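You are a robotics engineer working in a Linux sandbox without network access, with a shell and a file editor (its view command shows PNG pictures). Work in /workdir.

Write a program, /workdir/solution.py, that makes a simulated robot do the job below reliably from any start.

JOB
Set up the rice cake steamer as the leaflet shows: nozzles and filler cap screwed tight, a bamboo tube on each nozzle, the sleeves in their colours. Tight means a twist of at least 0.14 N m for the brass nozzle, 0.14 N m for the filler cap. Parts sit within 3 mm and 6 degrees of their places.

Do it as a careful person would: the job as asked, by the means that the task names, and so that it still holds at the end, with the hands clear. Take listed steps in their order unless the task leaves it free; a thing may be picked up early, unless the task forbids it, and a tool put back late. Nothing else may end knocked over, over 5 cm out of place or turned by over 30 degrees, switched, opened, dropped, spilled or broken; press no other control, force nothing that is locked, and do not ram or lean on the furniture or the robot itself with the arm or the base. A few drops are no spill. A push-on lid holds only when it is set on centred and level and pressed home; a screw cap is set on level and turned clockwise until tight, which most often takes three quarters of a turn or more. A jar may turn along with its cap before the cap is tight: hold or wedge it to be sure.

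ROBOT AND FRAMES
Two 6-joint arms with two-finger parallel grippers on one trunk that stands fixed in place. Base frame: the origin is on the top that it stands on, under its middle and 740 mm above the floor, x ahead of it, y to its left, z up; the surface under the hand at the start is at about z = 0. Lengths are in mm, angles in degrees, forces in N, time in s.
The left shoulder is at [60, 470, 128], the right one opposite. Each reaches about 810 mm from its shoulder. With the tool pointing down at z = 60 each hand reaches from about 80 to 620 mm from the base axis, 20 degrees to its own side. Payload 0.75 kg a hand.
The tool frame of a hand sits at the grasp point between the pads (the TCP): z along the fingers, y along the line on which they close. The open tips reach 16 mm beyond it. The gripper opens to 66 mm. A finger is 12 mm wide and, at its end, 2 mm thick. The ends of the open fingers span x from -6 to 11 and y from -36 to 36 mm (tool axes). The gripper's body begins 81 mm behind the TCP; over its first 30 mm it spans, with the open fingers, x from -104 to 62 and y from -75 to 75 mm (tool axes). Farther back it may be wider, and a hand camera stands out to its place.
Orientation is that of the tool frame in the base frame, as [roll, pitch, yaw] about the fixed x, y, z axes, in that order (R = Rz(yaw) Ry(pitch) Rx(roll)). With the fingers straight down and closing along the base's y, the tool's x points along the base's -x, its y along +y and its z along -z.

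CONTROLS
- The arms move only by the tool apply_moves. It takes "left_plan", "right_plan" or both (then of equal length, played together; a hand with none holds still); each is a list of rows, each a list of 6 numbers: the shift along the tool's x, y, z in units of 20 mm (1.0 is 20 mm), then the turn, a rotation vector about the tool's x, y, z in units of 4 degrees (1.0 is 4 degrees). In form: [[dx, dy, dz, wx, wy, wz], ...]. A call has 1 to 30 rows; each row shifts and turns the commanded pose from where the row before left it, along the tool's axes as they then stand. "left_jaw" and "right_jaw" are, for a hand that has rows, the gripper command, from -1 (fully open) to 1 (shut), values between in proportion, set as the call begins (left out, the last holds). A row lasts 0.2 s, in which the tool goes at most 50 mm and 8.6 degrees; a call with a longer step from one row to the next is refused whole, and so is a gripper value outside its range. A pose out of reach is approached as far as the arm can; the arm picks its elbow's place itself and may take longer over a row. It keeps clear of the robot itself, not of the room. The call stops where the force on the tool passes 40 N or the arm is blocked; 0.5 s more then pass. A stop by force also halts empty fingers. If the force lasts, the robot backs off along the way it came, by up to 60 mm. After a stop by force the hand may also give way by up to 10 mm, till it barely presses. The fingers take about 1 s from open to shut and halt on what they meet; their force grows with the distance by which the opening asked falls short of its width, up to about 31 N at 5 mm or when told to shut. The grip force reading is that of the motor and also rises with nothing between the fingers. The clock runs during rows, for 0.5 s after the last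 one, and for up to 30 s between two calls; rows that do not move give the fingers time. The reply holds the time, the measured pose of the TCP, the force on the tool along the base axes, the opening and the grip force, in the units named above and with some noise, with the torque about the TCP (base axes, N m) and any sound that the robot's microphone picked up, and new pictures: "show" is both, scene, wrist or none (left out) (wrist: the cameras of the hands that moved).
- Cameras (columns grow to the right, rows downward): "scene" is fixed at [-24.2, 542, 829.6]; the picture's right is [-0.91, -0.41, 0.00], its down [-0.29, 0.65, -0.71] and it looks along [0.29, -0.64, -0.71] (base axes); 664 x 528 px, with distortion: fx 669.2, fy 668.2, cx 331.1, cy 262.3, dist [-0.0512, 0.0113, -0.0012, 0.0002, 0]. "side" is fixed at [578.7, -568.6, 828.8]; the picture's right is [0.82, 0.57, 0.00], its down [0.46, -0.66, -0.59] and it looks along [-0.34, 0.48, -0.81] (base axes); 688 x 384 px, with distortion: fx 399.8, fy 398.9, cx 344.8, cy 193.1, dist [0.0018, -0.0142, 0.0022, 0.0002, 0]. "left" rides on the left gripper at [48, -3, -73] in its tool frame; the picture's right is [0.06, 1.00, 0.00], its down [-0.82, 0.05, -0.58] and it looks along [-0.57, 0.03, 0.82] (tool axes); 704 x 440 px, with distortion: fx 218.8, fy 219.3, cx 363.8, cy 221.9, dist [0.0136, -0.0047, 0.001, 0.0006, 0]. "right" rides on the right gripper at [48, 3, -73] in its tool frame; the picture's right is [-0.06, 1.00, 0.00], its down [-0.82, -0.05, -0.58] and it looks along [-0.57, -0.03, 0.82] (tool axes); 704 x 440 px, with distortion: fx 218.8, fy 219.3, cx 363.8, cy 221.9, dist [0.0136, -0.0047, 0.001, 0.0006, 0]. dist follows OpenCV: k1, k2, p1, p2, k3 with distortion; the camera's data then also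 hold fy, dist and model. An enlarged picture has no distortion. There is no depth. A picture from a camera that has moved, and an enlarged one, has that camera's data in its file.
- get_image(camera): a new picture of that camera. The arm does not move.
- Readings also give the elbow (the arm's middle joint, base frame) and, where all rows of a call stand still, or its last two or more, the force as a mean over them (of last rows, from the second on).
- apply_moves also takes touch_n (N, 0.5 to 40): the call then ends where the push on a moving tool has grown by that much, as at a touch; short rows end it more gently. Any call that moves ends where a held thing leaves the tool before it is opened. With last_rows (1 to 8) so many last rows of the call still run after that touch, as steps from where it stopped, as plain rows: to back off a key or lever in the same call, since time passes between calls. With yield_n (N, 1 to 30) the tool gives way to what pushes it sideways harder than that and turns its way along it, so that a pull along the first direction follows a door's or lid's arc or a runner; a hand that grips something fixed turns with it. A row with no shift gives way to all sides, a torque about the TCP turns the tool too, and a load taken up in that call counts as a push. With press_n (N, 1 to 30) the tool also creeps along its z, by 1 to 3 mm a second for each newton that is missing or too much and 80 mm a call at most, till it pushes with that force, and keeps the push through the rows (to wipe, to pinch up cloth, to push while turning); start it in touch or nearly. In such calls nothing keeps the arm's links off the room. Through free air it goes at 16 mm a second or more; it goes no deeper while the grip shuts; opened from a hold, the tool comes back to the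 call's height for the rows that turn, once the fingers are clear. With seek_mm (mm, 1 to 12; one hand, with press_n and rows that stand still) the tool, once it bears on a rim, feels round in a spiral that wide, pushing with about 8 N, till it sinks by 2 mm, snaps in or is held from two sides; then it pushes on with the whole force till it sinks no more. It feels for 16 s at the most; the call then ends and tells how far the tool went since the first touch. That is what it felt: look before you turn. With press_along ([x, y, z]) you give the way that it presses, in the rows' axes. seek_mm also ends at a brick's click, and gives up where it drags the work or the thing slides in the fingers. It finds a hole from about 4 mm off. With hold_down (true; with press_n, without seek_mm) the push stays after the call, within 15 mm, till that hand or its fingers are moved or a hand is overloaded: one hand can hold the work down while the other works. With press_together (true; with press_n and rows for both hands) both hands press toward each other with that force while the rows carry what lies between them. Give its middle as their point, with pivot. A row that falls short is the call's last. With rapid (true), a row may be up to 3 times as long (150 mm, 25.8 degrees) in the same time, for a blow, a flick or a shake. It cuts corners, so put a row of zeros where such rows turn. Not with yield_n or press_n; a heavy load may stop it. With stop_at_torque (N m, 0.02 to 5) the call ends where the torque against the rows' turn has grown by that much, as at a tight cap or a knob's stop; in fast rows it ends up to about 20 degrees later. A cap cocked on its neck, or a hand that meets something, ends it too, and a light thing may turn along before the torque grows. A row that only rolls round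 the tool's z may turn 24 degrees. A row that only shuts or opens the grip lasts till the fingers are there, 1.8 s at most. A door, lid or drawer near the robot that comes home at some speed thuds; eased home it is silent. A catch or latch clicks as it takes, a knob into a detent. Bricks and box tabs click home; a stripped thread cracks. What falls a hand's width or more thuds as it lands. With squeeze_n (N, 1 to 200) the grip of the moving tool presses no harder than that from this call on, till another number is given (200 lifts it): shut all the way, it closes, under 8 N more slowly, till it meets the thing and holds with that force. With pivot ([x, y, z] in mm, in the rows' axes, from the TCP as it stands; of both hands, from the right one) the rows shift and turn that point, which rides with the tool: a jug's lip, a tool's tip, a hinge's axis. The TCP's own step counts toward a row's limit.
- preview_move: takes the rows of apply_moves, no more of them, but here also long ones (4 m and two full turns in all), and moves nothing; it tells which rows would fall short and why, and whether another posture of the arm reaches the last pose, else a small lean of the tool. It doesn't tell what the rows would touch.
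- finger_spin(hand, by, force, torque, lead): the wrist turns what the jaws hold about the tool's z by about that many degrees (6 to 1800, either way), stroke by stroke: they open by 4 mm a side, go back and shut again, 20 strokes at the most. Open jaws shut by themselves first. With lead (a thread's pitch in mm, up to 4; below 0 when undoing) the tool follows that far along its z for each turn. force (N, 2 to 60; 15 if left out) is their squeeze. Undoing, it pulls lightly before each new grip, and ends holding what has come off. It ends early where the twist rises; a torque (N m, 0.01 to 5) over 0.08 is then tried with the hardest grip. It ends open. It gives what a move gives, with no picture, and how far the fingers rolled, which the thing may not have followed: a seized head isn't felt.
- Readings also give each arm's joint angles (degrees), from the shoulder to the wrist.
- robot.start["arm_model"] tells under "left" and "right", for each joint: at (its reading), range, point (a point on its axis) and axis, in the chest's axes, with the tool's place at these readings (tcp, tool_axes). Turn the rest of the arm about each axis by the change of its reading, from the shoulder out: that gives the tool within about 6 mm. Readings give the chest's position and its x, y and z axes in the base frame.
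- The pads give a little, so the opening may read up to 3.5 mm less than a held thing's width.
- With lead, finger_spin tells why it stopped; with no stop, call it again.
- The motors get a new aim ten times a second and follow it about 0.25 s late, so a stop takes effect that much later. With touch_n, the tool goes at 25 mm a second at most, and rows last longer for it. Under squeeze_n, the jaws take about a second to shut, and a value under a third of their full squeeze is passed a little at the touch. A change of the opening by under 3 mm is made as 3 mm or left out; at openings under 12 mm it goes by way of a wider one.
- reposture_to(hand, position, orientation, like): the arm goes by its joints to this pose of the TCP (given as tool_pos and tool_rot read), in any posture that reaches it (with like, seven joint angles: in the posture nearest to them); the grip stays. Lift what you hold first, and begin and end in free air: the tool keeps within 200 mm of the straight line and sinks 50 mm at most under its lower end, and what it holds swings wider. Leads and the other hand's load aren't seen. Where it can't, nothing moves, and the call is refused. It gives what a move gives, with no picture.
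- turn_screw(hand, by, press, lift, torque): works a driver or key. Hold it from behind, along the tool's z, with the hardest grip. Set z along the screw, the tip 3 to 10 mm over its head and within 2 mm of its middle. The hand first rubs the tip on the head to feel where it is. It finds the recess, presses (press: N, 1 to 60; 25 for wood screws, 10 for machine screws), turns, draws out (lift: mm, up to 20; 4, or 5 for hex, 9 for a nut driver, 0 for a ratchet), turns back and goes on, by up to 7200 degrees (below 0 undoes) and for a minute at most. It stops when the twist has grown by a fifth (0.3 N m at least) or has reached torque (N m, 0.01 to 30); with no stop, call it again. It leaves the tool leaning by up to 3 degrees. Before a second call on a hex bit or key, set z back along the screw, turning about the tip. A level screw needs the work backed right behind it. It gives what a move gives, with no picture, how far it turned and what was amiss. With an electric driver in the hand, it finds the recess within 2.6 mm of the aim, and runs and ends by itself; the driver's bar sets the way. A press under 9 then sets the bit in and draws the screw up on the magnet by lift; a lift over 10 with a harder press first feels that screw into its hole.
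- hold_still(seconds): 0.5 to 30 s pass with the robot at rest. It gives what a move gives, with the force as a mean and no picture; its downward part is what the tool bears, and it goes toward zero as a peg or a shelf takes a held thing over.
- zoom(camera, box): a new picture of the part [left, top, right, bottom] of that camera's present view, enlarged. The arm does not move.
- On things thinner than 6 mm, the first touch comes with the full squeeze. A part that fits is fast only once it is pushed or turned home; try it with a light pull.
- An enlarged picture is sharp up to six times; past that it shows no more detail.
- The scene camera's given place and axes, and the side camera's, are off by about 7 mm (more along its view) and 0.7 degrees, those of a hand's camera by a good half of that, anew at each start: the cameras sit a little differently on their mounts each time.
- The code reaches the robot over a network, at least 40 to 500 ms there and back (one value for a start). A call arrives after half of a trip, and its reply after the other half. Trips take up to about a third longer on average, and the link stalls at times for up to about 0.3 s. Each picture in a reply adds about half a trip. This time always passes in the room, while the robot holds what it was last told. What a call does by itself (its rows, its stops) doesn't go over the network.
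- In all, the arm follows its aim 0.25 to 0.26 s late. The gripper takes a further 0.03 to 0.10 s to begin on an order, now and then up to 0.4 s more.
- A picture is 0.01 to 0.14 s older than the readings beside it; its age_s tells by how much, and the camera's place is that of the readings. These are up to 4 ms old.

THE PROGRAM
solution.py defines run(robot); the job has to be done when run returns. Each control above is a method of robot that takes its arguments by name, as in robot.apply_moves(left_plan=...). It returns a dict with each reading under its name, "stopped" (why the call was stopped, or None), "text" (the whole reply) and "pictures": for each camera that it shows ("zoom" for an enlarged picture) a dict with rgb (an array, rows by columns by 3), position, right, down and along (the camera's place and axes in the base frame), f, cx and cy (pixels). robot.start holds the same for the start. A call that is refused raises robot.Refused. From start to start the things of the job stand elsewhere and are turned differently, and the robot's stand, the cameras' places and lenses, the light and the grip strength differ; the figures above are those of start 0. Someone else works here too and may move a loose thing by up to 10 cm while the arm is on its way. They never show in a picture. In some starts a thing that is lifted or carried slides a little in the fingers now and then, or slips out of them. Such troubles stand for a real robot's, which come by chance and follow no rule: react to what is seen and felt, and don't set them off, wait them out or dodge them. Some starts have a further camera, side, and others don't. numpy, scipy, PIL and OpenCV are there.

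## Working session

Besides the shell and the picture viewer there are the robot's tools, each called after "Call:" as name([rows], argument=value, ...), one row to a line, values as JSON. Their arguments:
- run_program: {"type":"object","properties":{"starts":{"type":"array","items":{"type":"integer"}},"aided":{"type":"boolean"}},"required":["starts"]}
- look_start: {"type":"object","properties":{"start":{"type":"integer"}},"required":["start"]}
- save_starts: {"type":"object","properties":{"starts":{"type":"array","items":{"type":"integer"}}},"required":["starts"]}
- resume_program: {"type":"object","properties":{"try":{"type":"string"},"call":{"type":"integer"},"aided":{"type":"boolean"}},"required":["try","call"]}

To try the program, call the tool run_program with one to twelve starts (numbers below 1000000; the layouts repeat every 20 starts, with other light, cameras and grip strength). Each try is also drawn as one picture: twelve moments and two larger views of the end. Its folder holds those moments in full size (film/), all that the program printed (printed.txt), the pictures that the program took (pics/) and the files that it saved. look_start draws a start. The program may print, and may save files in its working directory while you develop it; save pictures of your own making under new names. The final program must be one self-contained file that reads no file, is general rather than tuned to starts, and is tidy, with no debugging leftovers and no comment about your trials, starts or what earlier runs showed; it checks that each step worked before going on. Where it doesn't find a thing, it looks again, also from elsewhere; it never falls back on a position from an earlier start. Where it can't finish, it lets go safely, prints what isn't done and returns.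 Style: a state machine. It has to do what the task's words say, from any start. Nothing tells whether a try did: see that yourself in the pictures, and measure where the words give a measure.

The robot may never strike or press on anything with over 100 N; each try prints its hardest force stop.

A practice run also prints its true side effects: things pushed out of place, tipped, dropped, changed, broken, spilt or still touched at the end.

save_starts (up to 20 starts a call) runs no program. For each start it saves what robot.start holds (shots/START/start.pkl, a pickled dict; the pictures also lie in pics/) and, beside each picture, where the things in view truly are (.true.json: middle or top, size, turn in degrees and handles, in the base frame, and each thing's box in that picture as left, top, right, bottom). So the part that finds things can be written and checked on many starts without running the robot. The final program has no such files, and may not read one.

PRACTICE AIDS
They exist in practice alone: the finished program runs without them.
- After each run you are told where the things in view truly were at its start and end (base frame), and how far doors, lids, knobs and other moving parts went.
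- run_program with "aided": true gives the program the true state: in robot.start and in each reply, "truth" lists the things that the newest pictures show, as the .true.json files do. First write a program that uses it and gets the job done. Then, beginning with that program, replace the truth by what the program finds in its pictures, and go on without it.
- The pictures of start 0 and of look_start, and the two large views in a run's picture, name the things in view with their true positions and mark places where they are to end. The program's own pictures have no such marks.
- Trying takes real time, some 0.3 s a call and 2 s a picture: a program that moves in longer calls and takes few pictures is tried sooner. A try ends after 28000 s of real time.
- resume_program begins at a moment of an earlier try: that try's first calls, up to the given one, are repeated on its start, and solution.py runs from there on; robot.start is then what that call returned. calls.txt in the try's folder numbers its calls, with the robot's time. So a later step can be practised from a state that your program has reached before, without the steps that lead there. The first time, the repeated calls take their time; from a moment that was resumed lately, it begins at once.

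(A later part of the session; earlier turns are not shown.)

```bash
cd /workdir; cat > /tmp/a.py <<'E'
import pickle,json,glob,numpy as np
for s in range(20):
    d=pickle.load(open(f'shots/{s}/start.pkl','rb'))
    print('==',s,d['left_tool_pos'],d['right_tool_pos'],{c:(p['rgb'].shape[:2],round(p['f'])) for c,p in d['pictures'].items()}, d['pictures']['scene']['position'], d['arm_model']['left']['point'][0], d['arm_model']['right']['point'][0],d['chest position'])
    th={}
    for f in glob.glob(f'shots/{s}/pics/*.true.json'):
        for t in json.load(open(f))['things']:
            th[(t['name'],tuple(t['centre']))]=t
    for k in sorted(th):
        t=th[k]; print('   ',t['name'],t['centre'],t['size'],t['yaw'],t['tilt'],t['foot_top_z'],{a:b for a,b in t.items() if a not in ('name','centre','size','yaw','tilt','foot_top_z','box')})
E
python3 /tmp/a.py; python3 -c "import cv2,scipy,numpy;print(cv2.__version__,scipy.__version__,numpy.__version__)"; python3 -c "import torch"; python3 -c "import matplotlib"; which gcc g++
```

```text
== 0 [387.0, 386.9, 311.8] [287.3, -206.5, 314.9] {'scene': ((528, 664), 669), 'right': ((440, 704), 219), 'left': ((440, 704), 219), 'side': ((384, 688), 400)} [-24.2 542.  829.6] [60.0, 470.0, -48.0] [60.0, -470.0, -48.0] [0.0, 0.1, 127.9]
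    bamboo tray [357.0, -344.0, 9.0] [180.0, 280.0, 18.0] -95.0 0 [0.0, 18.0] {}
    bamboo tube [61.0, -337.0, 55.0] [36.0, 36.0, 110.0] -66.0 0 [0.0, 110.0] {}
    bamboo tube [353.0, -384.0, 59.0] [36.0, 36.0, 110.0] -95.0 0 [4.0, 114.0] {}
    bamboo tube [443.0, -392.0, 59.0] [36.0, 36.0, 110.0] -95.0 0 [4.0, 114.0] {}
    brass nozzle [285.0, 100.0, 22.0] [32.0, 32.0, 36.0] -91.0 0 [4.0, 40.0] {}
    brass nozzle [336.0, 174.0, 22.0] [32.0, 32.0, 36.0] -91.0 0 [4.0, 40.0] {}
    brass nozzle [395.0, 98.0, 22.0] [32.0, 32.0, 36.0] -91.0 0 [4.0, 40.0] {}
    filler cap [441.0, 173.0, 14.0] [38.0, 38.0, 19.0] -91.0 0 [4.0, 23.0] {}
    green rattan sleeve [271.0, -297.0, 24.0] [41.0, 41.0, 40.0] -95.0 0 [4.0, 44.0] {}
    nozzle tray [356.0, 139.0, 7.0] [180.0, 280.0, 13.0] -91.0 0 [0.0, 13.0] {}
    red rattan sleeve [360.0, -304.0, 24.0] [41.0, 41.0, 40.0] -95.0 0 [4.0, 44.0] {}
    rice cake steamer leaflet [630.0, -136.0, 133.0] [420.0, 193.0, 265.0] -92.0 0 [0.0, 265.0] {}
    steamer boiler [351.0, -104.0, 45.0] [232.0, 176.0, 89.0] -89.0 0 [0.0, 89.0] {}
    yellow rattan sleeve [450.0, -312.0, 24.0] [41.0, 41.0, 40.0] -95.0 0 [4.0, 44.0] {}
== 1 [348.7, 51.5, 243.5] [308.0, -172.2, 245.1] {'scene': ((528, 664), 669), 'right': ((440, 704), 219), 'left': ((440, 704), 219), 'side': ((384, 688), 516)} [-662.   940.6 1124.9] [60.0, 470.0, -48.0] [60.0, -470.0, -48.0] [-0.0, 0.1, 128.1]
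    bamboo tray [322.0, -301.0, 9.0] [180.0, 280.0, 18.0] -87.0 0 [0.0, 18.0] {}
    bamboo tube [142.0, -340.0, 55.0] [36.0, 36.0, 110.0] 44.0 0 [0.0, 110.0] {}
    bamboo tube [324.0, -341.0, 59.0] [36.0, 36.0, 110.0] -87.0 0 [4.0, 114.0] {}
    bamboo tube [414.0, -335.0, 59.0] [36.0, 36.0, 110.0] -87.0 0 [4.0, 114.0] {}
    brass nozzle [223.0, 180.0, 22.0] [32.0, 32.0, 36.0] -103.0 0 [4.0, 40.0] {}
    brass nozzle [288.0, 242.0, 22.0] [32.0, 32.0, 36.0] -103.0 0 [4.0, 40.0] {}
    brass nozzle [330.0, 156.0, 22.0] [32.0, 32.0, 36.0] -103.0 0 [4.0, 40.0] {}
    filler cap [390.0, 219.0, 14.0] [38.0, 38.0, 19.0] -103.0 0 [4.0, 23.0] {}
    green rattan sleeve [132.0, -236.0, 20.0] [41.0, 41.0, 40.0] 54.0 0 [0.0, 40.0] {}
    nozzle tray [300.0, 204.0, 7.0] [180.0, 280.0, 13.0] -103.0 0 [0.0, 13.0] {}
    red rattan sleeve [320.0, -261.0, 24.0] [41.0, 41.0, 40.0] -87.0 0 [4.0, 44.0] {}
    rice cake steamer leaflet [580.0, -55.0, 133.0] [420.0, 193.0, 265.0] -90.0 0 [0.0, 265.0] {}
    steamer boiler [305.0, -51.0, 45.0] [232.0, 176.0, 89.0] -91.0 0 [0.0, 89.0] {}
    yellow rattan sleeve [409.0, -255.0, 24.0] [41.0, 41.0, 40.0] -87.0 0 [4.0, 44.0] {}
== 2 [325.7, 135.4, 244.7] [273.1, -94.3, 290.9] {'scene': ((528, 664), 669), 'right': ((440, 704), 219), 'left': ((440, 704), 219), 'side': ((384, 688), 401)} [-385.2  956.1 1393.7] [60.0, 470.0, -48.0] [60.0, -470.0, -48.0] [-0.1, -0.1, 128.1]
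    bamboo tray [314.0, -198.0, 9.0] [180.0, 280.0, 18.0] -89.0 0 [0.0, 18.0] {}
    bamboo tube [218.0, -267.0, 59.0] [36.0, 36.0, 110.0] -139.0 0 [4.0, 114.0] {}
    bamboo tube [314.0, -238.0, 59.0] [36.0, 36.0, 110.0] -89.0 0 [4.0, 114.0] {}
    bamboo tube [404.0, -237.0, 59.0] [36.0, 36.0, 110.0] -89.0 0 [4.0, 114.0] {}
    brass nozzle [210.0, 265.0, 22.0] [32.0, 32.0, 36.0] -96.0 0 [4.0, 40.0] {}
    brass nozzle [268.0, 335.0, 22.0] [32.0, 32.0, 36.0] -96.0 0 [4.0, 40.0] {}
    brass nozzle [320.0, 254.0, 22.0] [32.0, 32.0, 36.0] -96.0 0 [4.0, 40.0] {}
    filler cap [372.0, 323.0, 14.0] [38.0, 38.0, 19.0] -96.0 0 [4.0, 23.0] {}
    green rattan sleeve [134.0, -279.0, 20.0] [41.0, 41.0, 40.0] 132.0 0 [0.0, 40.0] {}
    nozzle tray [284.0, 298.0, 7.0] [180.0, 280.0, 13.0] -96.0 0 [0.0, 13.0] {}
    red rattan sleeve [313.0, -158.0, 24.0] [41.0, 41.0, 40.0] -89.0 0 [4.0, 44.0] {}
    rice cake steamer leaflet [567.0, -7.0, 133.0] [420.0, 193.0, 265.0] -90.0 0 [0.0, 265.0] {}
    steamer boiler [266.0, 55.0, 45.0] [232.0, 176.0, 89.0] -90.0 0 [0.0, 89.0] {}
    yellow rattan sleeve [403.0, -157.0, 24.0] [41.0, 41.0, 40.0] -89.0 0 [4.0, 44.0] {}
== 3 [324.5, 139.1, 283.2] [322.7, -142.1, 285.3] {'scene': ((528, 664), 582), 'right': ((440, 704), 219), 'left': ((440, 704), 219), 'side': ((384, 688), 485)} [-304.3  586.8  617. ] [60.0, 470.0, -48.0] [60.0, -470.0, -48.0] [0.1, 0.1, 128.0]
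    bamboo tray [256.0, -253.0, 9.0] [180.0, 280.0, 18.0] -88.0 0 [0.0, 18.0] {}
    bamboo tube [198.0, -281.0, 59.0] [36.0, 36.0, 110.0] -129.0 0 [4.0, 114.0] {}
    bamboo tube [257.0, -293.0, 59.0] [36.0, 36.0, 110.0] -88.0 0 [4.0, 114.0] {}
    bamboo tube [347.0, -290.0, 59.0] [36.0, 36.0, 110.0] -88.0 0 [4.0, 114.0] {}
    brass nozzle [168.0, 209.0, 22.0] [32.0, 32.0, 36.0] -95.0 0 [4.0, 40.0] {}
    brass nozzle [224.0, 279.0, 22.0] [32.0, 32.0, 36.0] -95.0 0 [4.0, 40.0] {}
    brass nozzle [277.0, 199.0, 22.0] [32.0, 32.0, 36.0] -95.0 0 [4.0, 40.0] {}
    filler cap [329.0, 270.0, 14.0] [38.0, 38.0, 19.0] -95.0 0 [4.0, 23.0] {}
    green rattan sleeve [56.0, -234.0, 20.0] [41.0, 41.0, 40.0] 63.0 0 [0.0, 40.0] {}
    nozzle tray [241.0, 243.0, 7.0] [180.0, 280.0, 13.0] -95.0 0 [0.0, 13.0] {}
    red rattan sleeve [255.0, -213.0, 24.0] [41.0, 41.0, 40.0] -88.0 0 [4.0, 44.0] {}
    rice cake steamer leaflet [531.0, 22.0, 133.0] [420.0, 193.0, 265.0] -93.0 0 [0.0, 265.0] {}
    steamer boiler [248.0, -5.0, 45.0] [232.0, 176.0, 89.0] -92.0 0 [0.0, 89.0] {}
    yellow rattan sleeve [345.0, -210.0, 24.0] [41.0, 41.0, 40.0] -88.0 0 [4.0, 44.0] {}
== 4 [333.9, 113.3, 245.7] [327.5, -131.7, 245.9] {'scene': ((528, 664), 616), 'right': ((440, 704), 219), 'left': ((440, 704), 219), 'side': ((384, 688), 516)} [-340.5 -512.6  672.4] [60.0, 470.0, -48.0] [60.0, -470.0, -48.0] [-0.1, 0.2, 127.9]
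    bamboo tray [270.0, -237.0, 9.0] [180.0, 280.0, 18.0] -94.0 0 [0.0, 18.0] {}
    bamboo tube [94.0, -315.0, 55.0] [36.0, 36.0, 110.0] -42.0 0 [0.0, 110.0] {}
    bamboo tube [267.0, -277.0, 59.0] [36.0, 36.0, 110.0] -94.0 0 [4.0, 114.0] {}
    bamboo tube [357.0, -283.0, 59.0] [36.0, 36.0, 110.0] -94.0 0 [4.0, 114.0] {}
    brass nozzle [156.0, 232.0, 22.0] [32.0, 32.0, 36.0] -100.0 0 [4.0, 40.0] {}
    brass nozzle [218.0, 297.0, 22.0] [32.0, 32.0, 36.0] -100.0 0 [4.0, 40.0] {}
    brass nozzle [264.0, 212.0, 22.0] [32.0, 32.0, 36.0] -100.0 0 [4.0, 40.0] {}
    filler cap [321.0, 278.0, 14.0] [38.0, 38.0, 19.0] -100.0 0 [4.0, 23.0] {}
    green rattan sleeve [85.0, -230.0, 20.0] [41.0, 41.0, 40.0] -14.0 0 [0.0, 40.0] {}
    nozzle tray [232.0, 259.0, 7.0] [180.0, 280.0, 13.0] -100.0 0 [0.0, 13.0] {}
    red rattan sleeve [273.0, -197.0, 24.0] [41.0, 41.0, 40.0] -94.0 0 [4.0, 44.0] {}
    rice cake steamer leaflet [539.0, 39.0, 133.0] [420.0, 193.0, 265.0] -89.0 0 [0.0, 265.0] {}
    steamer boiler [199.0, -7.0, 45.0] [232.0, 176.0, 89.0] 10.0 0 [0.0, 89.0] {}
    yellow rattan sleeve [362.0, -203.0, 24.0] [41.0, 41.0, 40.0] -94.0 0 [4.0, 44.0] {}
== 5 [343.8, 77.2, 243.8] [331.6, -254.0, 270.3] {'scene': ((528, 664), 565), 'right': ((440, 704), 219), 'left': ((440, 704), 219), 'side': ((384, 688), 460)} [-117.2 -414.1  864.2] [60.0, 470.0, -48.0] [60.0, -470.0, -48.0] [0.2, 0.1, 127.8]
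    bamboo tray [355.0, -290.0, 9.0] [180.0, 280.0, 18.0] -90.0 0 [0.0, 18.0] {}
    bamboo tube [283.0, -288.0, 59.0] [36.0, 36.0, 110.0] -147.0 0 [4.0, 114.0] {}
    bamboo tube [355.0, -330.0, 59.0] [36.0, 36.0, 110.0] -90.0 0 [4.0, 114.0] {}
    bamboo tube [445.0, -330.0, 59.0] [36.0, 36.0, 110.0] -90.0 0 [4.0, 114.0] {}
    brass nozzle [261.0, 171.0, 22.0] [32.0, 32.0, 36.0] -102.0 0 [4.0, 40.0] {}
    brass nozzle [326.0, 234.0, 22.0] [32.0, 32.0, 36.0] -102.0 0 [4.0, 40.0] {}
    brass nozzle [369.0, 149.0, 22.0] [32.0, 32.0, 36.0] -102.0 0 [4.0, 40.0] {}
    filler cap [429.0, 213.0, 14.0] [38.0, 38.0, 19.0] -102.0 0 [4.0, 23.0] {}
    green rattan sleeve [191.0, -248.0, 20.0] [41.0, 41.0, 40.0] 115.0 0 [0.0, 40.0] {}
    nozzle tray [338.0, 196.0, 7.0] [180.0, 280.0, 13.0] -102.0 0 [0.0, 13.0] {}
    red rattan sleeve [355.0, -250.0, 24.0] [41.0, 41.0, 40.0] -90.0 0 [4.0, 44.0] {}
    rice cake steamer leaflet [616.0, -48.0, 133.0] [420.0, 193.0, 265.0] -91.0 0 [0.0, 265.0] {}
    steamer boiler [316.0, -59.0, 45.0] [232.0, 176.0, 89.0] -88.0 0 [0.0, 89.0] {}
    yellow rattan sleeve [445.0, -250.0, 24.0] [41.0, 41.0, 40.0] -90.0 0 [4.0, 44.0] {}
== 6 [346.8, 65.6, 244.8] [304.6, -178.7, 282.1] {'scene': ((528, 664), 669), 'right': ((440, 704), 219), 'left': ((440, 704), 219), 'side': ((384, 688), 516)} [-390.6  622.   972.3] [60.0, 470.0, -48.0] [60.0, -470.0, -48.0] [-0.0, -0.2, 128.0]
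    bamboo tray [294.0, -285.0, 9.0] [180.0, 280.0, 18.0] -91.0 0 [0.0, 18.0] {}
    bamboo tube [228.0, -315.0, 59.0] [36.0, 36.0, 110.0] -78.0 0 [4.0, 114.0] {}
    bamboo tube [294.0, -325.0, 59.0] [36.0, 36.0, 110.0] -90.0 0 [4.0, 114.0] {}
    bamboo tube [384.0, -326.0, 59.0] [36.0, 36.0, 110.0] -91.0 0 [4.0, 114.0] {}
    brass nozzle [228.0, 153.0, 22.0] [32.0, 32.0, 36.0] -98.0 0 [4.0, 40.0] {}
    brass nozzle [287.0, 220.0, 22.0] [32.0, 32.0, 36.0] -98.0 0 [4.0, 40.0] {}
    brass nozzle [337.0, 138.0, 22.0] [32.0, 32.0, 36.0] -98.0 0 [4.0, 40.0] {}
    filler cap [391.0, 206.0, 14.0] [38.0, 38.0, 19.0] -98.0 0 [4.0, 23.0] {}
    green rattan sleeve [134.0, -263.0, 20.0] [41.0, 41.0, 40.0] 72.0 0 [0.0, 40.0] {}
    nozzle tray [302.0, 183.0, 7.0] [180.0, 280.0, 13.0] -98.0 0 [0.0, 13.0] {}
    red rattan sleeve [294.0, -245.0, 24.0] [41.0, 41.0, 40.0] -90.0 0 [4.0, 44.0] {}
    rice cake steamer leaflet [579.0, -26.0, 133.0] [420.0, 193.0, 265.0] -89.0 0 [0.0, 265.0] {}
    steamer boiler [262.0, -60.0, 45.0] [232.0, 176.0, 89.0] -17.0 0 [0.0, 89.0] {}
    yellow rattan sleeve [384.0, -246.0, 24.0] [41.0, 41.0, 40.0] -90.0 0 [4.0, 44.0] {}
== 7 [348.3, 54.3, 243.9] [341.4, -240.2, 269.7] {'scene': ((528, 664), 669), 'right': ((440, 704), 219), 'left': ((440, 704), 219), 'side': ((384, 688), 434)} [-252.6  803.2  915.8] [60.0, 470.0, -48.0] [60.0, -470.0, -48.0] [-0.1, 0.1, 128.0]
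    bamboo tray [358.0, -297.0, 9.0] [180.0, 280.0, 18.0] -89.0 0 [0.0, 18.0] {}
    bamboo tube [296.0, -293.0, 59.0] [36.0, 36.0, 110.0] 175.0 0 [4.0, 114.0] {}
    bamboo tube [359.0, -337.0, 59.0] [36.0, 36.0, 110.0] -89.0 0 [4.0, 114.0] {}
    bamboo tube [449.0, -336.0, 59.0] [36.0, 36.0, 110.0] -89.0 0 [4.0, 114.0] {}
    brass nozzle [263.0, 171.0, 22.0] [32.0, 32.0, 36.0] -98.0 0 [4.0, 40.0] {}
    brass nozzle [322.0, 239.0, 22.0] [32.0, 32.0, 36.0] -98.0 0 [4.0, 40.0] {}
    brass nozzle [372.0, 156.0, 22.0] [32.0, 32.0, 36.0] -98.0 0 [4.0, 40.0] {}
    filler cap [427.0, 224.0, 14.0] [38.0, 38.0, 19.0] -98.0 0 [4.0, 23.0] {}
    green rattan sleeve [182.0, -331.0, 20.0] [41.0, 41.0, 40.0] -130.0 0 [0.0, 40.0] {}
    nozzle tray [338.0, 201.0, 7.0] [180.0, 280.0, 13.0] -98.0 0 [0.0, 13.0] {}
    red rattan sleeve [358.0, -257.0, 24.0] [41.0, 41.0, 40.0] -89.0 0 [4.0, 44.0] {}
    rice cake steamer leaflet [630.0, -6.0, 133.0] [420.0, 193.0, 265.0] -87.0 0 [0.0, 265.0] {}
    steamer boiler [382.0, -54.0, 45.0] [232.0, 176.0, 89.0] -87.0 0 [0.0, 89.0] {}
    yellow rattan sleeve [448.0, -256.0, 24.0] [41.0, 41.0, 40.0] -89.0 0 [4.0, 44.0] {}
== 8 [313.2, 163.4, 283.7] [340.7, -92.1, 245.0] {'scene': ((528, 664), 669), 'right': ((440, 704), 219), 'left': ((440, 704), 219), 'side': ((384, 688), 516)} [ 534.4  684.8 1171.7] [60.0, 470.0, -48.0] [60.0, -470.0, -48.0] [-0.1, -0.1, 128.1]
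    bamboo tray [368.0, -202.0, 9.0] [180.0, 280.0, 18.0] -87.0 0 [0.0, 18.0] {}
    bamboo tube [116.0, -159.0, 55.0] [36.0, 36.0, 110.0] -21.0 0 [0.0, 110.0] {}
    bamboo tube [371.0, -242.0, 59.0] [36.0, 36.0, 110.0] -87.0 0 [4.0, 114.0] {}
    bamboo tube [461.0, -236.0, 59.0] [36.0, 36.0, 110.0] -87.0 0 [4.0, 114.0] {}
    brass nozzle [278.0, 239.0, 22.0] [32.0, 32.0, 36.0] -93.0 0 [4.0, 40.0] {}
    brass nozzle [332.0, 311.0, 22.0] [32.0, 32.0, 36.0] -93.0 0 [4.0, 40.0] {}
    brass nozzle [388.0, 233.0, 22.0] [32.0, 32.0, 36.0] -93.0 0 [4.0, 40.0] {}
    filler cap [437.0, 305.0, 14.0] [38.0, 38.0, 19.0] -93.0 0 [4.0, 23.0] {}
    green rattan sleeve [157.0, -243.0, 20.0] [41.0, 41.0, 40.0] 132.0 0 [0.0, 40.0] {}
    nozzle tray [350.0, 275.0, 7.0] [180.0, 280.0, 13.0] -93.0 0 [0.0, 13.0] {}
    red rattan sleeve [366.0, -162.0, 24.0] [41.0, 41.0, 40.0] -87.0 0 [4.0, 44.0] {}
    rice cake steamer leaflet [640.0, 38.0, 133.0] [420.0, 193.0, 265.0] -90.0 0 [0.0, 265.0] {}
    steamer boiler [342.0, 61.0, 45.0] [232.0, 176.0, 89.0] -177.0 0 [0.0, 89.0] {}
    yellow rattan sleeve [456.0, -156.0, 24.0] [41.0, 41.0, 40.0] -87.0 0 [4.0, 44.0] {}
== 9 [326.7, 133.8, 245.7] [312.5, -163.5, 245.9] {'scene': ((528, 664), 653), 'right': ((440, 704), 219), 'left': ((440, 704), 219), 'side': ((384, 688), 516)} [-357.1 -536.6  656.1] [60.0, 470.0, -48.0] [60.0, -470.0, -48.0] [-0.2, -0.0, 127.9]
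    bamboo tray [255.0, -240.0, 9.0] [180.0, 280.0, 18.0] -90.0 0 [0.0, 18.0] {}
    bamboo tube [82.0, -310.0, 55.0] [36.0, 36.0, 110.0] -107.0 0 [0.0, 110.0] {}
    bamboo tube [255.0, -280.0, 59.0] [36.0, 36.0, 110.0] -90.0 0 [4.0, 114.0] {}
    bamboo tube [345.0, -280.0, 59.0] [36.0, 36.0, 110.0] -90.0 0 [4.0, 114.0] {}
    brass nozzle [185.0, 185.0, 22.0] [32.0, 32.0, 36.0] -94.0 0 [4.0, 40.0] {}
    brass nozzle [240.0, 257.0, 22.0] [32.0, 32.0, 36.0] -94.0 0 [4.0, 40.0] {}
    brass nozzle [294.0, 178.0, 22.0] [32.0, 32.0, 36.0] -94.0 0 [4.0, 40.0] {}
    filler cap [344.0, 249.0, 14.0] [38.0, 38.0, 19.0] -94.0 0 [4.0, 23.0] {}
    green rattan sleeve [90.0, -231.0, 20.0] [41.0, 41.0, 40.0] -3.0 0 [0.0, 40.0] {}
    nozzle tray [257.0, 220.0, 7.0] [180.0, 280.0, 13.0] -94.0 0 [0.0, 13.0] {}
    red rattan sleeve [255.0, -200.0, 24.0] [41.0, 41.0, 40.0] -90.0 0 [4.0, 44.0] {}
    rice cake steamer leaflet [520.0, -77.0, 133.0] [420.0, 193.0, 265.0] -91.0 0 [0.0, 265.0] {}
    steamer boiler [203.0, -16.0, 45.0] [232.0, 176.0, 89.0] -171.0 0 [0.0, 89.0] {}
    yellow rattan sleeve [345.0, -200.0, 24.0] [41.0, 41.0, 40.0] -90.0 0 [4.0, 44.0] {}
== 10 [317.0, 154.7, 244.7] [322.2, -143.9, 245.3] {'scene': ((528, 664), 596), 'right': ((440, 704), 219), 'left': ((440, 704), 219), 'side': ((384, 688), 516)} [-225.3  374.3  860.1] [60.0, 470.0, -48.0] [60.0, -470.0, -48.0] [-0.1, 0.2, 128.0]
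    bamboo tray [255.0, -240.0, 9.0] [180.0, 280.0, 18.0] -90.0 0 [0.0, 18.0] {}
    bamboo tube [184.0, -296.0, 59.0] [36.0, 36.0, 110.0] 100.0 0 [4.0, 114.0] {}
    bamboo tube [255.0, -280.0, 59.0] [36.0, 36.0, 110.0] -90.0 0 [4.0, 114.0] {}
    bamboo tube [345.0, -280.0, 59.0] [36.0, 36.0, 110.0] -90.0 0 [4.0, 114.0] {}
    brass nozzle [187.0, 188.0, 22.0] [32.0, 32.0, 36.0] -79.0 0 [4.0, 40.0] {}
    brass nozzle [221.0, 272.0, 22.0] [32.0, 32.0, 36.0] -79.0 0 [4.0, 40.0] {}
    brass nozzle [295.0, 210.0, 22.0] [32.0, 32.0, 36.0] -79.0 0 [4.0, 40.0] {}
    filler cap [324.0, 292.0, 14.0] [38.0, 38.0, 19.0] -79.0 0 [4.0, 23.0] {}
    green rattan sleeve [85.0, -212.0, 20.0] [41.0, 41.0, 40.0] -20.0 0 [0.0, 40.0] {}
    nozzle tray [248.0, 241.0, 7.0] [180.0, 280.0, 13.0] -79.0 0 [0.0, 13.0] {}
    red rattan sleeve [255.0, -200.0, 24.0] [41.0, 41.0, 40.0] -90.0 0 [4.0, 44.0] {}
    rice cake steamer leaflet [530.0, 14.0, 133.0] [420.0, 193.0, 265.0] -86.0 0 [0.0, 265.0] {}
    steamer boiler [229.0, -6.0, 45.0] [232.0, 176.0, 89.0] -91.0 0 [0.0, 89.0] {}
    yellow rattan sleeve [345.0, -200.0, 24.0] [41.0, 41.0, 40.0] -90.0 0 [4.0, 44.0] {}
== 11 [326.8, 131.9, 245.5] [299.8, -186.6, 277.8] {'scene': ((528, 664), 574), 'right': ((440, 704), 219), 'left': ((440, 704), 219), 'side': ((384, 688), 422)} [-299.2  486.4  723.7] [60.0, 470.0, -48.0] [60.0, -470.0, -48.0] [-0.1, 0.1, 128.0]
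    bamboo tray [353.0, -228.0, 9.0] [180.0, 280.0, 18.0] -90.0 0 [0.0, 18.0] {}
    bamboo tube [263.0, -268.0, 59.0] [36.0, 36.0, 110.0] -90.0 0 [4.0, 114.0] {}
    bamboo tube [353.0, -268.0, 59.0] [36.0, 36.0, 110.0] -90.0 0 [4.0, 114.0] {}
    bamboo tube [443.0, -268.0, 59.0] [36.0, 36.0, 110.0] -90.0 0 [4.0, 114.0] {}
    brass nozzle [262.0, 189.0, 22.0] [32.0, 32.0, 36.0] -90.0 0 [4.0, 40.0] {}
    brass nozzle [312.0, 264.0, 22.0] [32.0, 32.0, 36.0] -90.0 0 [4.0, 40.0] {}
    brass nozzle [372.0, 189.0, 22.0] [32.0, 32.0, 36.0] -90.0 0 [4.0, 40.0] {}
    filler cap [417.0, 264.0, 14.0] [38.0, 38.0, 19.0] -90.0 0 [4.0, 23.0] {}
    green rattan sleeve [125.0, -274.0, 20.0] [41.0, 41.0, 40.0] 0.0 0 [0.0, 40.0] {}
    nozzle tray [332.0, 229.0, 7.0] [180.0, 280.0, 13.0] -90.0 0 [0.0, 13.0] {}
    red rattan sleeve [353.0, -188.0, 24.0] [41.0, 41.0, 40.0] -90.0 0 [4.0, 44.0] {}
    rice cake steamer leaflet [620.0, -3.0, 133.0] [420.0, 193.0, 265.0] -87.0 0 [0.0, 265.0] {}
    steamer boiler [331.0, -6.0, 45.0] [232.0, 176.0, 89.0] 167.0 0 [0.0, 89.0] {}
    yellow rattan sleeve [443.0, -188.0, 24.0] [41.0, 41.0, 40.0] -90.0 0 [4.0, 44.0] {}
== 12 [301.4, 184.3, 246.5] [331.6, -121.6, 245.3] {'scene': ((528, 664), 534), 'right': ((440, 704), 219), 'left': ((440, 704), 219), 'side': ((384, 688), 516)} [ 449.5 -432.2  872.4] [60.0, 470.0, -48.0] [60.0, -470.0, -48.0] [0.0, -0.1, 128.1]
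    bamboo tray [351.0, -180.0, 9.0] [180.0, 280.0, 18.0] -88.0 0 [0.0, 18.0] {}
    bamboo tube [196.0, -280.0, 55.0] [36.0, 36.0, 110.0] -176.0 0 [0.0, 110.0] {}
    bamboo tube [352.0, -220.0, 59.0] [36.0, 36.0, 110.0] -88.0 0 [4.0, 114.0] {}
    bamboo tube [442.0, -217.0, 59.0] [36.0, 36.0, 110.0] -88.0 0 [4.0, 114.0] {}
    brass nozzle [278.0, 271.0, 22.0] [32.0, 32.0, 36.0] -99.0 0 [4.0, 40.0] {}
    brass nozzle [339.0, 337.0, 22.0] [32.0, 32.0, 36.0] -99.0 0 [4.0, 40.0] {}
    brass nozzle [386.0, 254.0, 22.0] [32.0, 32.0, 36.0] -99.0 0 [4.0, 40.0] {}
    filler cap [443.0, 321.0, 14.0] [38.0, 38.0, 19.0] -99.0 0 [4.0, 23.0] {}
    green rattan sleeve [274.0, -144.0, 24.0] [41.0, 41.0, 40.0] 48.0 0 [4.0, 44.0] {}
    nozzle tray [353.0, 300.0, 7.0] [180.0, 280.0, 13.0] -99.0 0 [0.0, 13.0] {}
    red rattan sleeve [349.0, -140.0, 24.0] [41.0, 41.0, 40.0] -88.0 0 [4.0, 44.0] {}
    rice cake steamer leaflet [630.0, 57.0, 133.0] [420.0, 193.0, 265.0] -92.0 0 [0.0, 265.0] {}
    steamer boiler [323.0, 69.0, 45.0] [232.0, 176.0, 89.0] 179.0 0 [0.0, 89.0] {}
    yellow rattan sleeve [439.0, -137.0, 24.0] [41.0, 41.0, 40.0] -88.0 0 [4.0, 44.0] {}
== 13 [256.4, 131.9, 296.6] [275.2, -87.2, 282.8] {'scene': ((528, 664), 549), 'right': ((440, 704), 219), 'left': ((440, 704), 219), 'side': ((384, 688), 516)} [578.1 506.2 811.6] [60.0, 470.0, -48.0] [60.0, -470.0, -48.0] [-0.0, 0.0, 128.2]
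    bamboo tray [363.0, -201.0, 9.0] [180.0, 280.0, 18.0] -90.0 0 [0.0, 18.0] {}
    bamboo tube [181.0, -251.0, 55.0] [36.0, 36.0, 110.0] 72.0 0 [0.0, 110.0] {}
    bamboo tube [363.0, -241.0, 59.0] [36.0, 36.0, 110.0] -90.0 0 [4.0, 114.0] {}
    bamboo tube [453.0, -241.0, 59.0] [36.0, 36.0, 110.0] -90.0 0 [4.0, 114.0] {}
    brass nozzle [271.0, 267.0, 22.0] [32.0, 32.0, 36.0] -95.0 0 [4.0, 40.0] {}
    brass nozzle [327.0, 337.0, 22.0] [32.0, 32.0, 36.0] -95.0 0 [4.0, 40.0] {}
    brass nozzle [381.0, 258.0, 22.0] [32.0, 32.0, 36.0] -95.0 0 [4.0, 40.0] {}
    filler cap [432.0, 329.0, 14.0] [38.0, 38.0, 19.0] -95.0 0 [4.0, 23.0] {}
    green rattan sleeve [256.0, -174.0, 24.0] [41.0, 41.0, 40.0] 21.0 0 [4.0, 44.0] {}
    nozzle tray [344.0, 301.0, 7.0] [180.0, 280.0, 13.0] -95.0 0 [0.0, 13.0] {}
    red rattan sleeve [363.0, -161.0, 24.0] [41.0, 41.0, 40.0] -90.0 0 [4.0, 44.0] {}
    rice cake steamer leaflet [640.0, 19.0, 133.0] [420.0, 193.0, 265.0] -90.0 0 [0.0, 265.0] {}
    steamer boiler [334.0, 40.0, 45.0] [232.0, 176.0, 89.0] -176.0 0 [0.0, 89.0] {}
    yellow rattan sleeve [453.0, -161.0, 24.0] [41.0, 41.0, 40.0] -90.0 0 [4.0, 44.0] {}
== 14 [321.2, 145.8, 245.5] [307.0, -173.7, 246.3] {'scene': ((528, 664), 669), 'right': ((440, 704), 219), 'left': ((440, 704), 219), 'side': ((384, 688), 516)} [-504.2 1085.8 1167.1] [60.0, 470.0, -48.0] [60.0, -470.0, -48.0] [-0.0, -0.2, 128.1]
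    bamboo tray [305.0, -240.0, 9.0] [180.0, 280.0, 18.0] -90.0 0 [0.0, 18.0] {}
    bamboo tube [247.0, -200.0, 59.0] [36.0, 36.0, 110.0] 151.0 0 [4.0, 114.0] {}
    bamboo tube [305.0, -280.0, 59.0] [36.0, 36.0, 110.0] -90.0 0 [4.0, 114.0] {}
    bamboo tube [395.0, -280.0, 59.0] [36.0, 36.0, 110.0] -90.0 0 [4.0, 114.0] {}
    brass nozzle [229.0, 207.0, 22.0] [32.0, 32.0, 36.0] -90.0 0 [4.0, 40.0] {}
    brass nozzle [279.0, 282.0, 22.0] [32.0, 32.0, 36.0] -90.0 0 [4.0, 40.0] {}
    brass nozzle [339.0, 206.0, 22.0] [32.0, 32.0, 36.0] -90.0 0 [4.0, 40.0] {}
    filler cap [384.0, 281.0, 14.0] [38.0, 38.0, 19.0] -90.0 0 [4.0, 23.0] {}
    green rattan sleeve [132.0, -265.0, 20.0] [41.0, 41.0, 40.0] 156.0 0 [0.0, 40.0] {}
    nozzle tray [299.0, 247.0, 7.0] [180.0, 280.0, 13.0] -90.0 0 [0.0, 13.0] {}
    red rattan sleeve [305.0, -200.0, 24.0] [41.0, 41.0, 40.0] -90.0 0 [4.0, 44.0] {}
    rice cake steamer leaflet [584.0, 34.0, 133.0] [420.0, 193.0, 265.0] -87.0 0 [0.0, 265.0] {}
    steamer boiler [285.0, -1.0, 45.0] [232.0, 176.0, 89.0] 174.0 0 [0.0, 89.0] {}
    yellow rattan sleeve [395.0, -200.0, 24.0] [41.0, 41.0, 40.0] -90.0 0 [4.0, 44.0] {}
== 15 [341.1, 89.4, 243.9] [351.2, -270.8, 245.6] {'scene': ((528, 664), 651), 'right': ((440, 704), 219), 'left': ((440, 704), 219), 'side': ((384, 688), 516)} [ 152.8 -752.8  591.9] [60.0, 470.0, -48.0] [60.0, -470.0, -48.0] [0.2, -0.0, 128.1]
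    bamboo tray [305.0, -290.0, 9.0] [180.0, 280.0, 18.0] -90.0 0 [0.0, 18.0] {}
    bamboo tube [63.0, -253.0, 55.0] [36.0, 36.0, 110.0] 129.0 0 [0.0, 110.0] {}
    bamboo tube [305.0, -330.0, 59.0] [36.0, 36.0, 110.0] -90.0 0 [4.0, 114.0] {}
    bamboo tube [395.0, -330.0, 59.0] [36.0, 36.0, 110.0] -90.0 0 [4.0, 114.0] {}
    brass nozzle [221.0, 154.0, 22.0] [32.0, 32.0, 36.0] -95.0 0 [4.0, 40.0] {}
    brass nozzle [278.0, 224.0, 22.0] [32.0, 32.0, 36.0] -95.0 0 [4.0, 40.0] {}
    brass nozzle [330.0, 143.0, 22.0] [32.0, 32.0, 36.0] -95.0 0 [4.0, 40.0] {}
    filler cap [382.0, 213.0, 14.0] [38.0, 38.0, 19.0] -95.0 0 [4.0, 23.0] {}
    green rattan sleeve [223.0, -272.0, 24.0] [41.0, 41.0, 40.0] 165.0 0 [4.0, 44.0] {}
    nozzle tray [295.0, 187.0, 7.0] [180.0, 280.0, 13.0] -95.0 0 [0.0, 13.0] {}
    red rattan sleeve [305.0, -250.0, 24.0] [41.0, 41.0, 40.0] -90.0 0 [4.0, 44.0] {}
    rice cake steamer leaflet [588.0, -75.0, 133.0] [420.0, 193.0, 265.0] -88.0 0 [0.0, 265.0] {}
    steamer boiler [300.0, -66.0, 45.0] [232.0, 176.0, 89.0] -90.0 0 [0.0, 89.0] {}
    yellow rattan sleeve [395.0, -250.0, 24.0] [41.0, 41.0, 40.0] -90.0 0 [4.0, 44.0] {}
== 16 [342.5, 82.9, 244.8] [311.9, -164.2, 289.4] {'scene': ((528, 664), 531), 'right': ((440, 704), 219), 'left': ((440, 704), 219), 'side': ((384, 688), 516)} [-131.6 -413.9  843.2] [60.0, 470.0, -48.0] [60.0, -470.0, -48.0] [-0.0, -0.0, 128.1]
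    bamboo tray [255.0, -247.0, 9.0] [180.0, 280.0, 18.0] -88.0 0 [0.0, 18.0] {}
    bamboo tube [-57.0, -195.0, 55.0] [36.0, 36.0, 110.0] -155.0 0 [0.0, 110.0] {}
    bamboo tube [256.0, -287.0, 59.0] [36.0, 36.0, 110.0] -88.0 0 [4.0, 114.0] {}
    bamboo tube [346.0, -285.0, 59.0] [36.0, 36.0, 110.0] -88.0 0 [4.0, 114.0] {}
    brass nozzle [162.0, 200.0, 22.0] [32.0, 32.0, 36.0] -103.0 0 [4.0, 40.0] {}
    brass nozzle [228.0, 262.0, 22.0] [32.0, 32.0, 36.0] -103.0 0 [4.0, 40.0] {}
    brass nozzle [270.0, 175.0, 22.0] [32.0, 32.0, 36.0] -103.0 0 [4.0, 40.0] {}
    filler cap [330.0, 238.0, 14.0] [38.0, 38.0, 19.0] -103.0 0 [4.0, 23.0] {}
    green rattan sleeve [170.0, -286.0, 24.0] [41.0, 41.0, 40.0] 0.0 0 [4.0, 44.0] {}
    nozzle tray [240.0, 223.0, 7.0] [180.0, 280.0, 13.0] -103.0 0 [0.0, 13.0] {}
    red rattan sleeve [254.0, -207.0, 24.0] [41.0, 41.0, 40.0] -88.0 0 [4.0, 44.0] {}
    rice cake steamer leaflet [539.0, -47.0, 133.0] [420.0, 193.0, 265.0] -92.0 0 [0.0, 265.0] {}
    steamer boiler [258.0, -13.0, 45.0] [232.0, 176.0, 89.0] -174.0 0 [0.0, 89.0] {}
    yellow rattan sleeve [343.0, -205.0, 24.0] [41.0, 41.0, 40.0] -88.0 0 [4.0, 44.0] {}
== 17 [322.5, 143.4, 245.1] [326.0, -133.5, 244.8] {'scene': ((528, 664), 631), 'right': ((440, 704), 219), 'left': ((440, 704), 219), 'side': ((384, 688), 516)} [-194.1  465.   789.6] [60.0, 470.0, -48.0] [60.0, -470.0, -48.0] [0.2, 0.0, 128.0]
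    bamboo tray [217.0, -247.0, 9.0] [180.0, 280.0, 18.0] -89.0 0 [0.0, 18.0] {}
    bamboo tube [34.0, -323.0, 55.0] [36.0, 36.0, 110.0] -93.0 0 [0.0, 110.0] {}
    bamboo tube [217.0, -287.0, 59.0] [36.0, 36.0, 110.0] -89.0 0 [4.0, 114.0] {}
    bamboo tube [307.0, -286.0, 59.0] [36.0, 36.0, 110.0] -89.0 0 [4.0, 114.0] {}
    brass nozzle [131.0, 217.0, 22.0] [32.0, 32.0, 36.0] -95.0 0 [4.0, 40.0] {}
    brass nozzle [187.0, 287.0, 22.0] [32.0, 32.0, 36.0] -95.0 0 [4.0, 40.0] {}
    brass nozzle [240.0, 207.0, 22.0] [32.0, 32.0, 36.0] -95.0 0 [4.0, 40.0] {}
    filler cap [292.0, 278.0, 14.0] [38.0, 38.0, 19.0] -95.0 0 [4.0, 23.0] {}
    green rattan sleeve [133.0, -219.0, 24.0] [41.0, 41.0, 40.0] -55.0 0 [4.0, 44.0] {}
    nozzle tray [204.0, 251.0, 7.0] [180.0, 280.0, 13.0] -95.0 0 [0.0, 13.0] {}
    red rattan sleeve [216.0, -207.0, 24.0] [41.0, 41.0, 40.0] -89.0 0 [4.0, 44.0] {}
    rice cake steamer leaflet [482.0, 12.0, 133.0] [420.0, 193.0, 265.0] -87.0 0 [0.0, 265.0] {}
    steamer boiler [213.0, 3.0, 45.0] [232.0, 176.0, 89.0] -93.0 0 [0.0, 89.0] {}
    yellow rattan sleeve [306.0, -206.0, 24.0] [41.0, 41.0, 40.0] -89.0 0 [4.0, 44.0] {}
== 18 [347.9, 53.6, 243.7] [296.5, -192.1, 306.7] {'scene': ((528, 664), 581), 'right': ((440, 704), 219), 'left': ((440, 704), 219), 'side': ((384, 688), 516)} [ 569.2 -609.8  729.2] [60.0, 470.0, -48.0] [60.0, -470.0, -48.0] [-0.1, -0.1, 128.1]
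    bamboo tray [367.0, -305.0, 9.0] [180.0, 280.0, 18.0] -90.0 0 [0.0, 18.0] {}
    bamboo tube [183.0, -266.0, 55.0] [36.0, 36.0, 110.0] -114.0 0 [0.0, 110.0] {}
    bamboo tube [367.0, -345.0, 59.0] [36.0, 36.0, 110.0] -90.0 0 [4.0, 114.0] {}
    bamboo tube [457.0, -345.0, 59.0] [36.0, 36.0, 110.0] -90.0 0 [4.0, 114.0] {}
    brass nozzle [262.0, 163.0, 22.0] [32.0, 32.0, 36.0] -91.0 0 [4.0, 40.0] {}
    brass nozzle [314.0, 237.0, 22.0] [32.0, 32.0, 36.0] -91.0 0 [4.0, 40.0] {}
    brass nozzle [372.0, 160.0, 22.0] [32.0, 32.0, 36.0] -91.0 0 [4.0, 40.0] {}
    filler cap [419.0, 234.0, 14.0] [38.0, 38.0, 19.0] -91.0 0 [4.0, 23.0] {}
    green rattan sleeve [277.0, -264.0, 24.0] [41.0, 41.0, 40.0] -90.0 0 [4.0, 44.0] {}
    nozzle tray [333.0, 201.0, 7.0] [180.0, 280.0, 13.0] -91.0 0 [0.0, 13.0] {}
    red rattan sleeve [367.0, -265.0, 24.0] [41.0, 41.0, 40.0] -90.0 0 [4.0, 44.0] {}
    rice cake steamer leaflet [622.0, -35.0, 133.0] [420.0, 193.0, 265.0] -89.0 0 [0.0, 265.0] {}
    steamer boiler [315.0, -58.0, 45.0] [232.0, 176.0, 89.0] -94.0 0 [0.0, 89.0] {}
    yellow rattan sleeve [457.0, -265.0, 24.0] [41.0, 41.0, 40.0] -90.0 0 [4.0, 44.0] {}
== 19 [341.4, 87.0, 244.6] [300.0, -186.8, 283.2] {'scene': ((528, 664), 592), 'right': ((440, 704), 219), 'left': ((440, 704), 219), 'side': ((384, 688), 416)} [-328.3 -553.4  699.7] [60.0, 470.0, -48.0] [60.0, -470.0, -48.0] [-0.0, 0.2, 128.1]
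    bamboo tray [320.0, -254.0, 9.0] [180.0, 280.0, 18.0] -93.0 0 [0.0, 18.0] {}
    bamboo tube [78.0, -193.0, 55.0] [36.0, 36.0, 110.0] -53.0 0 [0.0, 110.0] {}
    bamboo tube [318.0, -294.0, 59.0] [36.0, 36.0, 110.0] -93.0 0 [4.0, 114.0] {}
    bamboo tube [408.0, -299.0, 59.0] [36.0, 36.0, 110.0] -93.0 0 [4.0, 114.0] {}
    brass nozzle [223.0, 208.0, 22.0] [32.0, 32.0, 36.0] -96.0 0 [4.0, 40.0] {}
    brass nozzle [280.0, 278.0, 22.0] [32.0, 32.0, 36.0] -96.0 0 [4.0, 40.0] {}
    brass nozzle [332.0, 198.0, 22.0] [32.0, 32.0, 36.0] -96.0 0 [4.0, 40.0] {}
    filler cap [384.0, 268.0, 14.0] [38.0, 38.0, 19.0] -96.0 0 [4.0, 23.0] {}
    green rattan sleeve [52.0, -263.0, 20.0] [41.0, 41.0, 40.0] -78.0 0 [0.0, 40.0] {}
    nozzle tray [296.0, 241.0, 7.0] [180.0, 280.0, 13.0] -96.0 0 [0.0, 13.0] {}
    red rattan sleeve [321.0, -215.0, 24.0] [41.0, 41.0, 40.0] -93.0 0 [4.0, 44.0] {}
    rice cake steamer leaflet [582.0, -11.0, 133.0] [420.0, 193.0, 265.0] -88.0 0 [0.0, 265.0] {}
    steamer boiler [288.0, -3.0, 45.0] [232.0, 176.0, 89.0] -164.0 0 [0.0, 89.0] {}
    yellow rattan sleeve [411.0, -219.0, 24.0] [41.0, 41.0, 40.0] -93.0 0 [4.0, 44.0] {}
4.12.0 1.16.1 2.3.5Traceback (most recent call last):
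  File "<string>", line 1, in <module>
    import torch
ModuleNotFoundError: No module named 'torch'
Traceback (most recent call last):
  File "<string>", line 1, in <module>
    import matplotlib
ModuleNotFoundError: No module named 'matplotlib'
which: no gcc in (/usr/local/sbin:/usr/local/bin:/usr/sbin:/usr/bin:/sbin:/bin)
which: no g++ in (/usr/local/sbin:/usr/local/bin:/usr/sbin:/usr/bin:/sbin:/bin)
```

```bash
cd /workdir; mkdir -p v; cat > /tmp/m.py <<'E'
import pickle,cv2,numpy as np
for g in range(5):
    ims=[]
    for s in range(g*4,g*4+4):
        d=pickle.load(open(f'shots/{s}/start.pkl','rb'))
        im=d['pictures']['scene']['rgb'][:,:,::-1].copy()
        c=np.zeros((560,720,3),np.uint8); h,w=im.shape[:2]; c[:min(h,560),:min(w,720)]=im[:560,:720]
        cv2.putText(c,str(s),(5,25),0,1,(255,255,255),2); ims.append(c)
    cv2.imwrite(f'v/scene{g}.png',np.vstack([np.hstack(ims[:2]),np.hstack(ims[2:])]))
E
python3 /tmp/m.py
```

```text
(no output)
```

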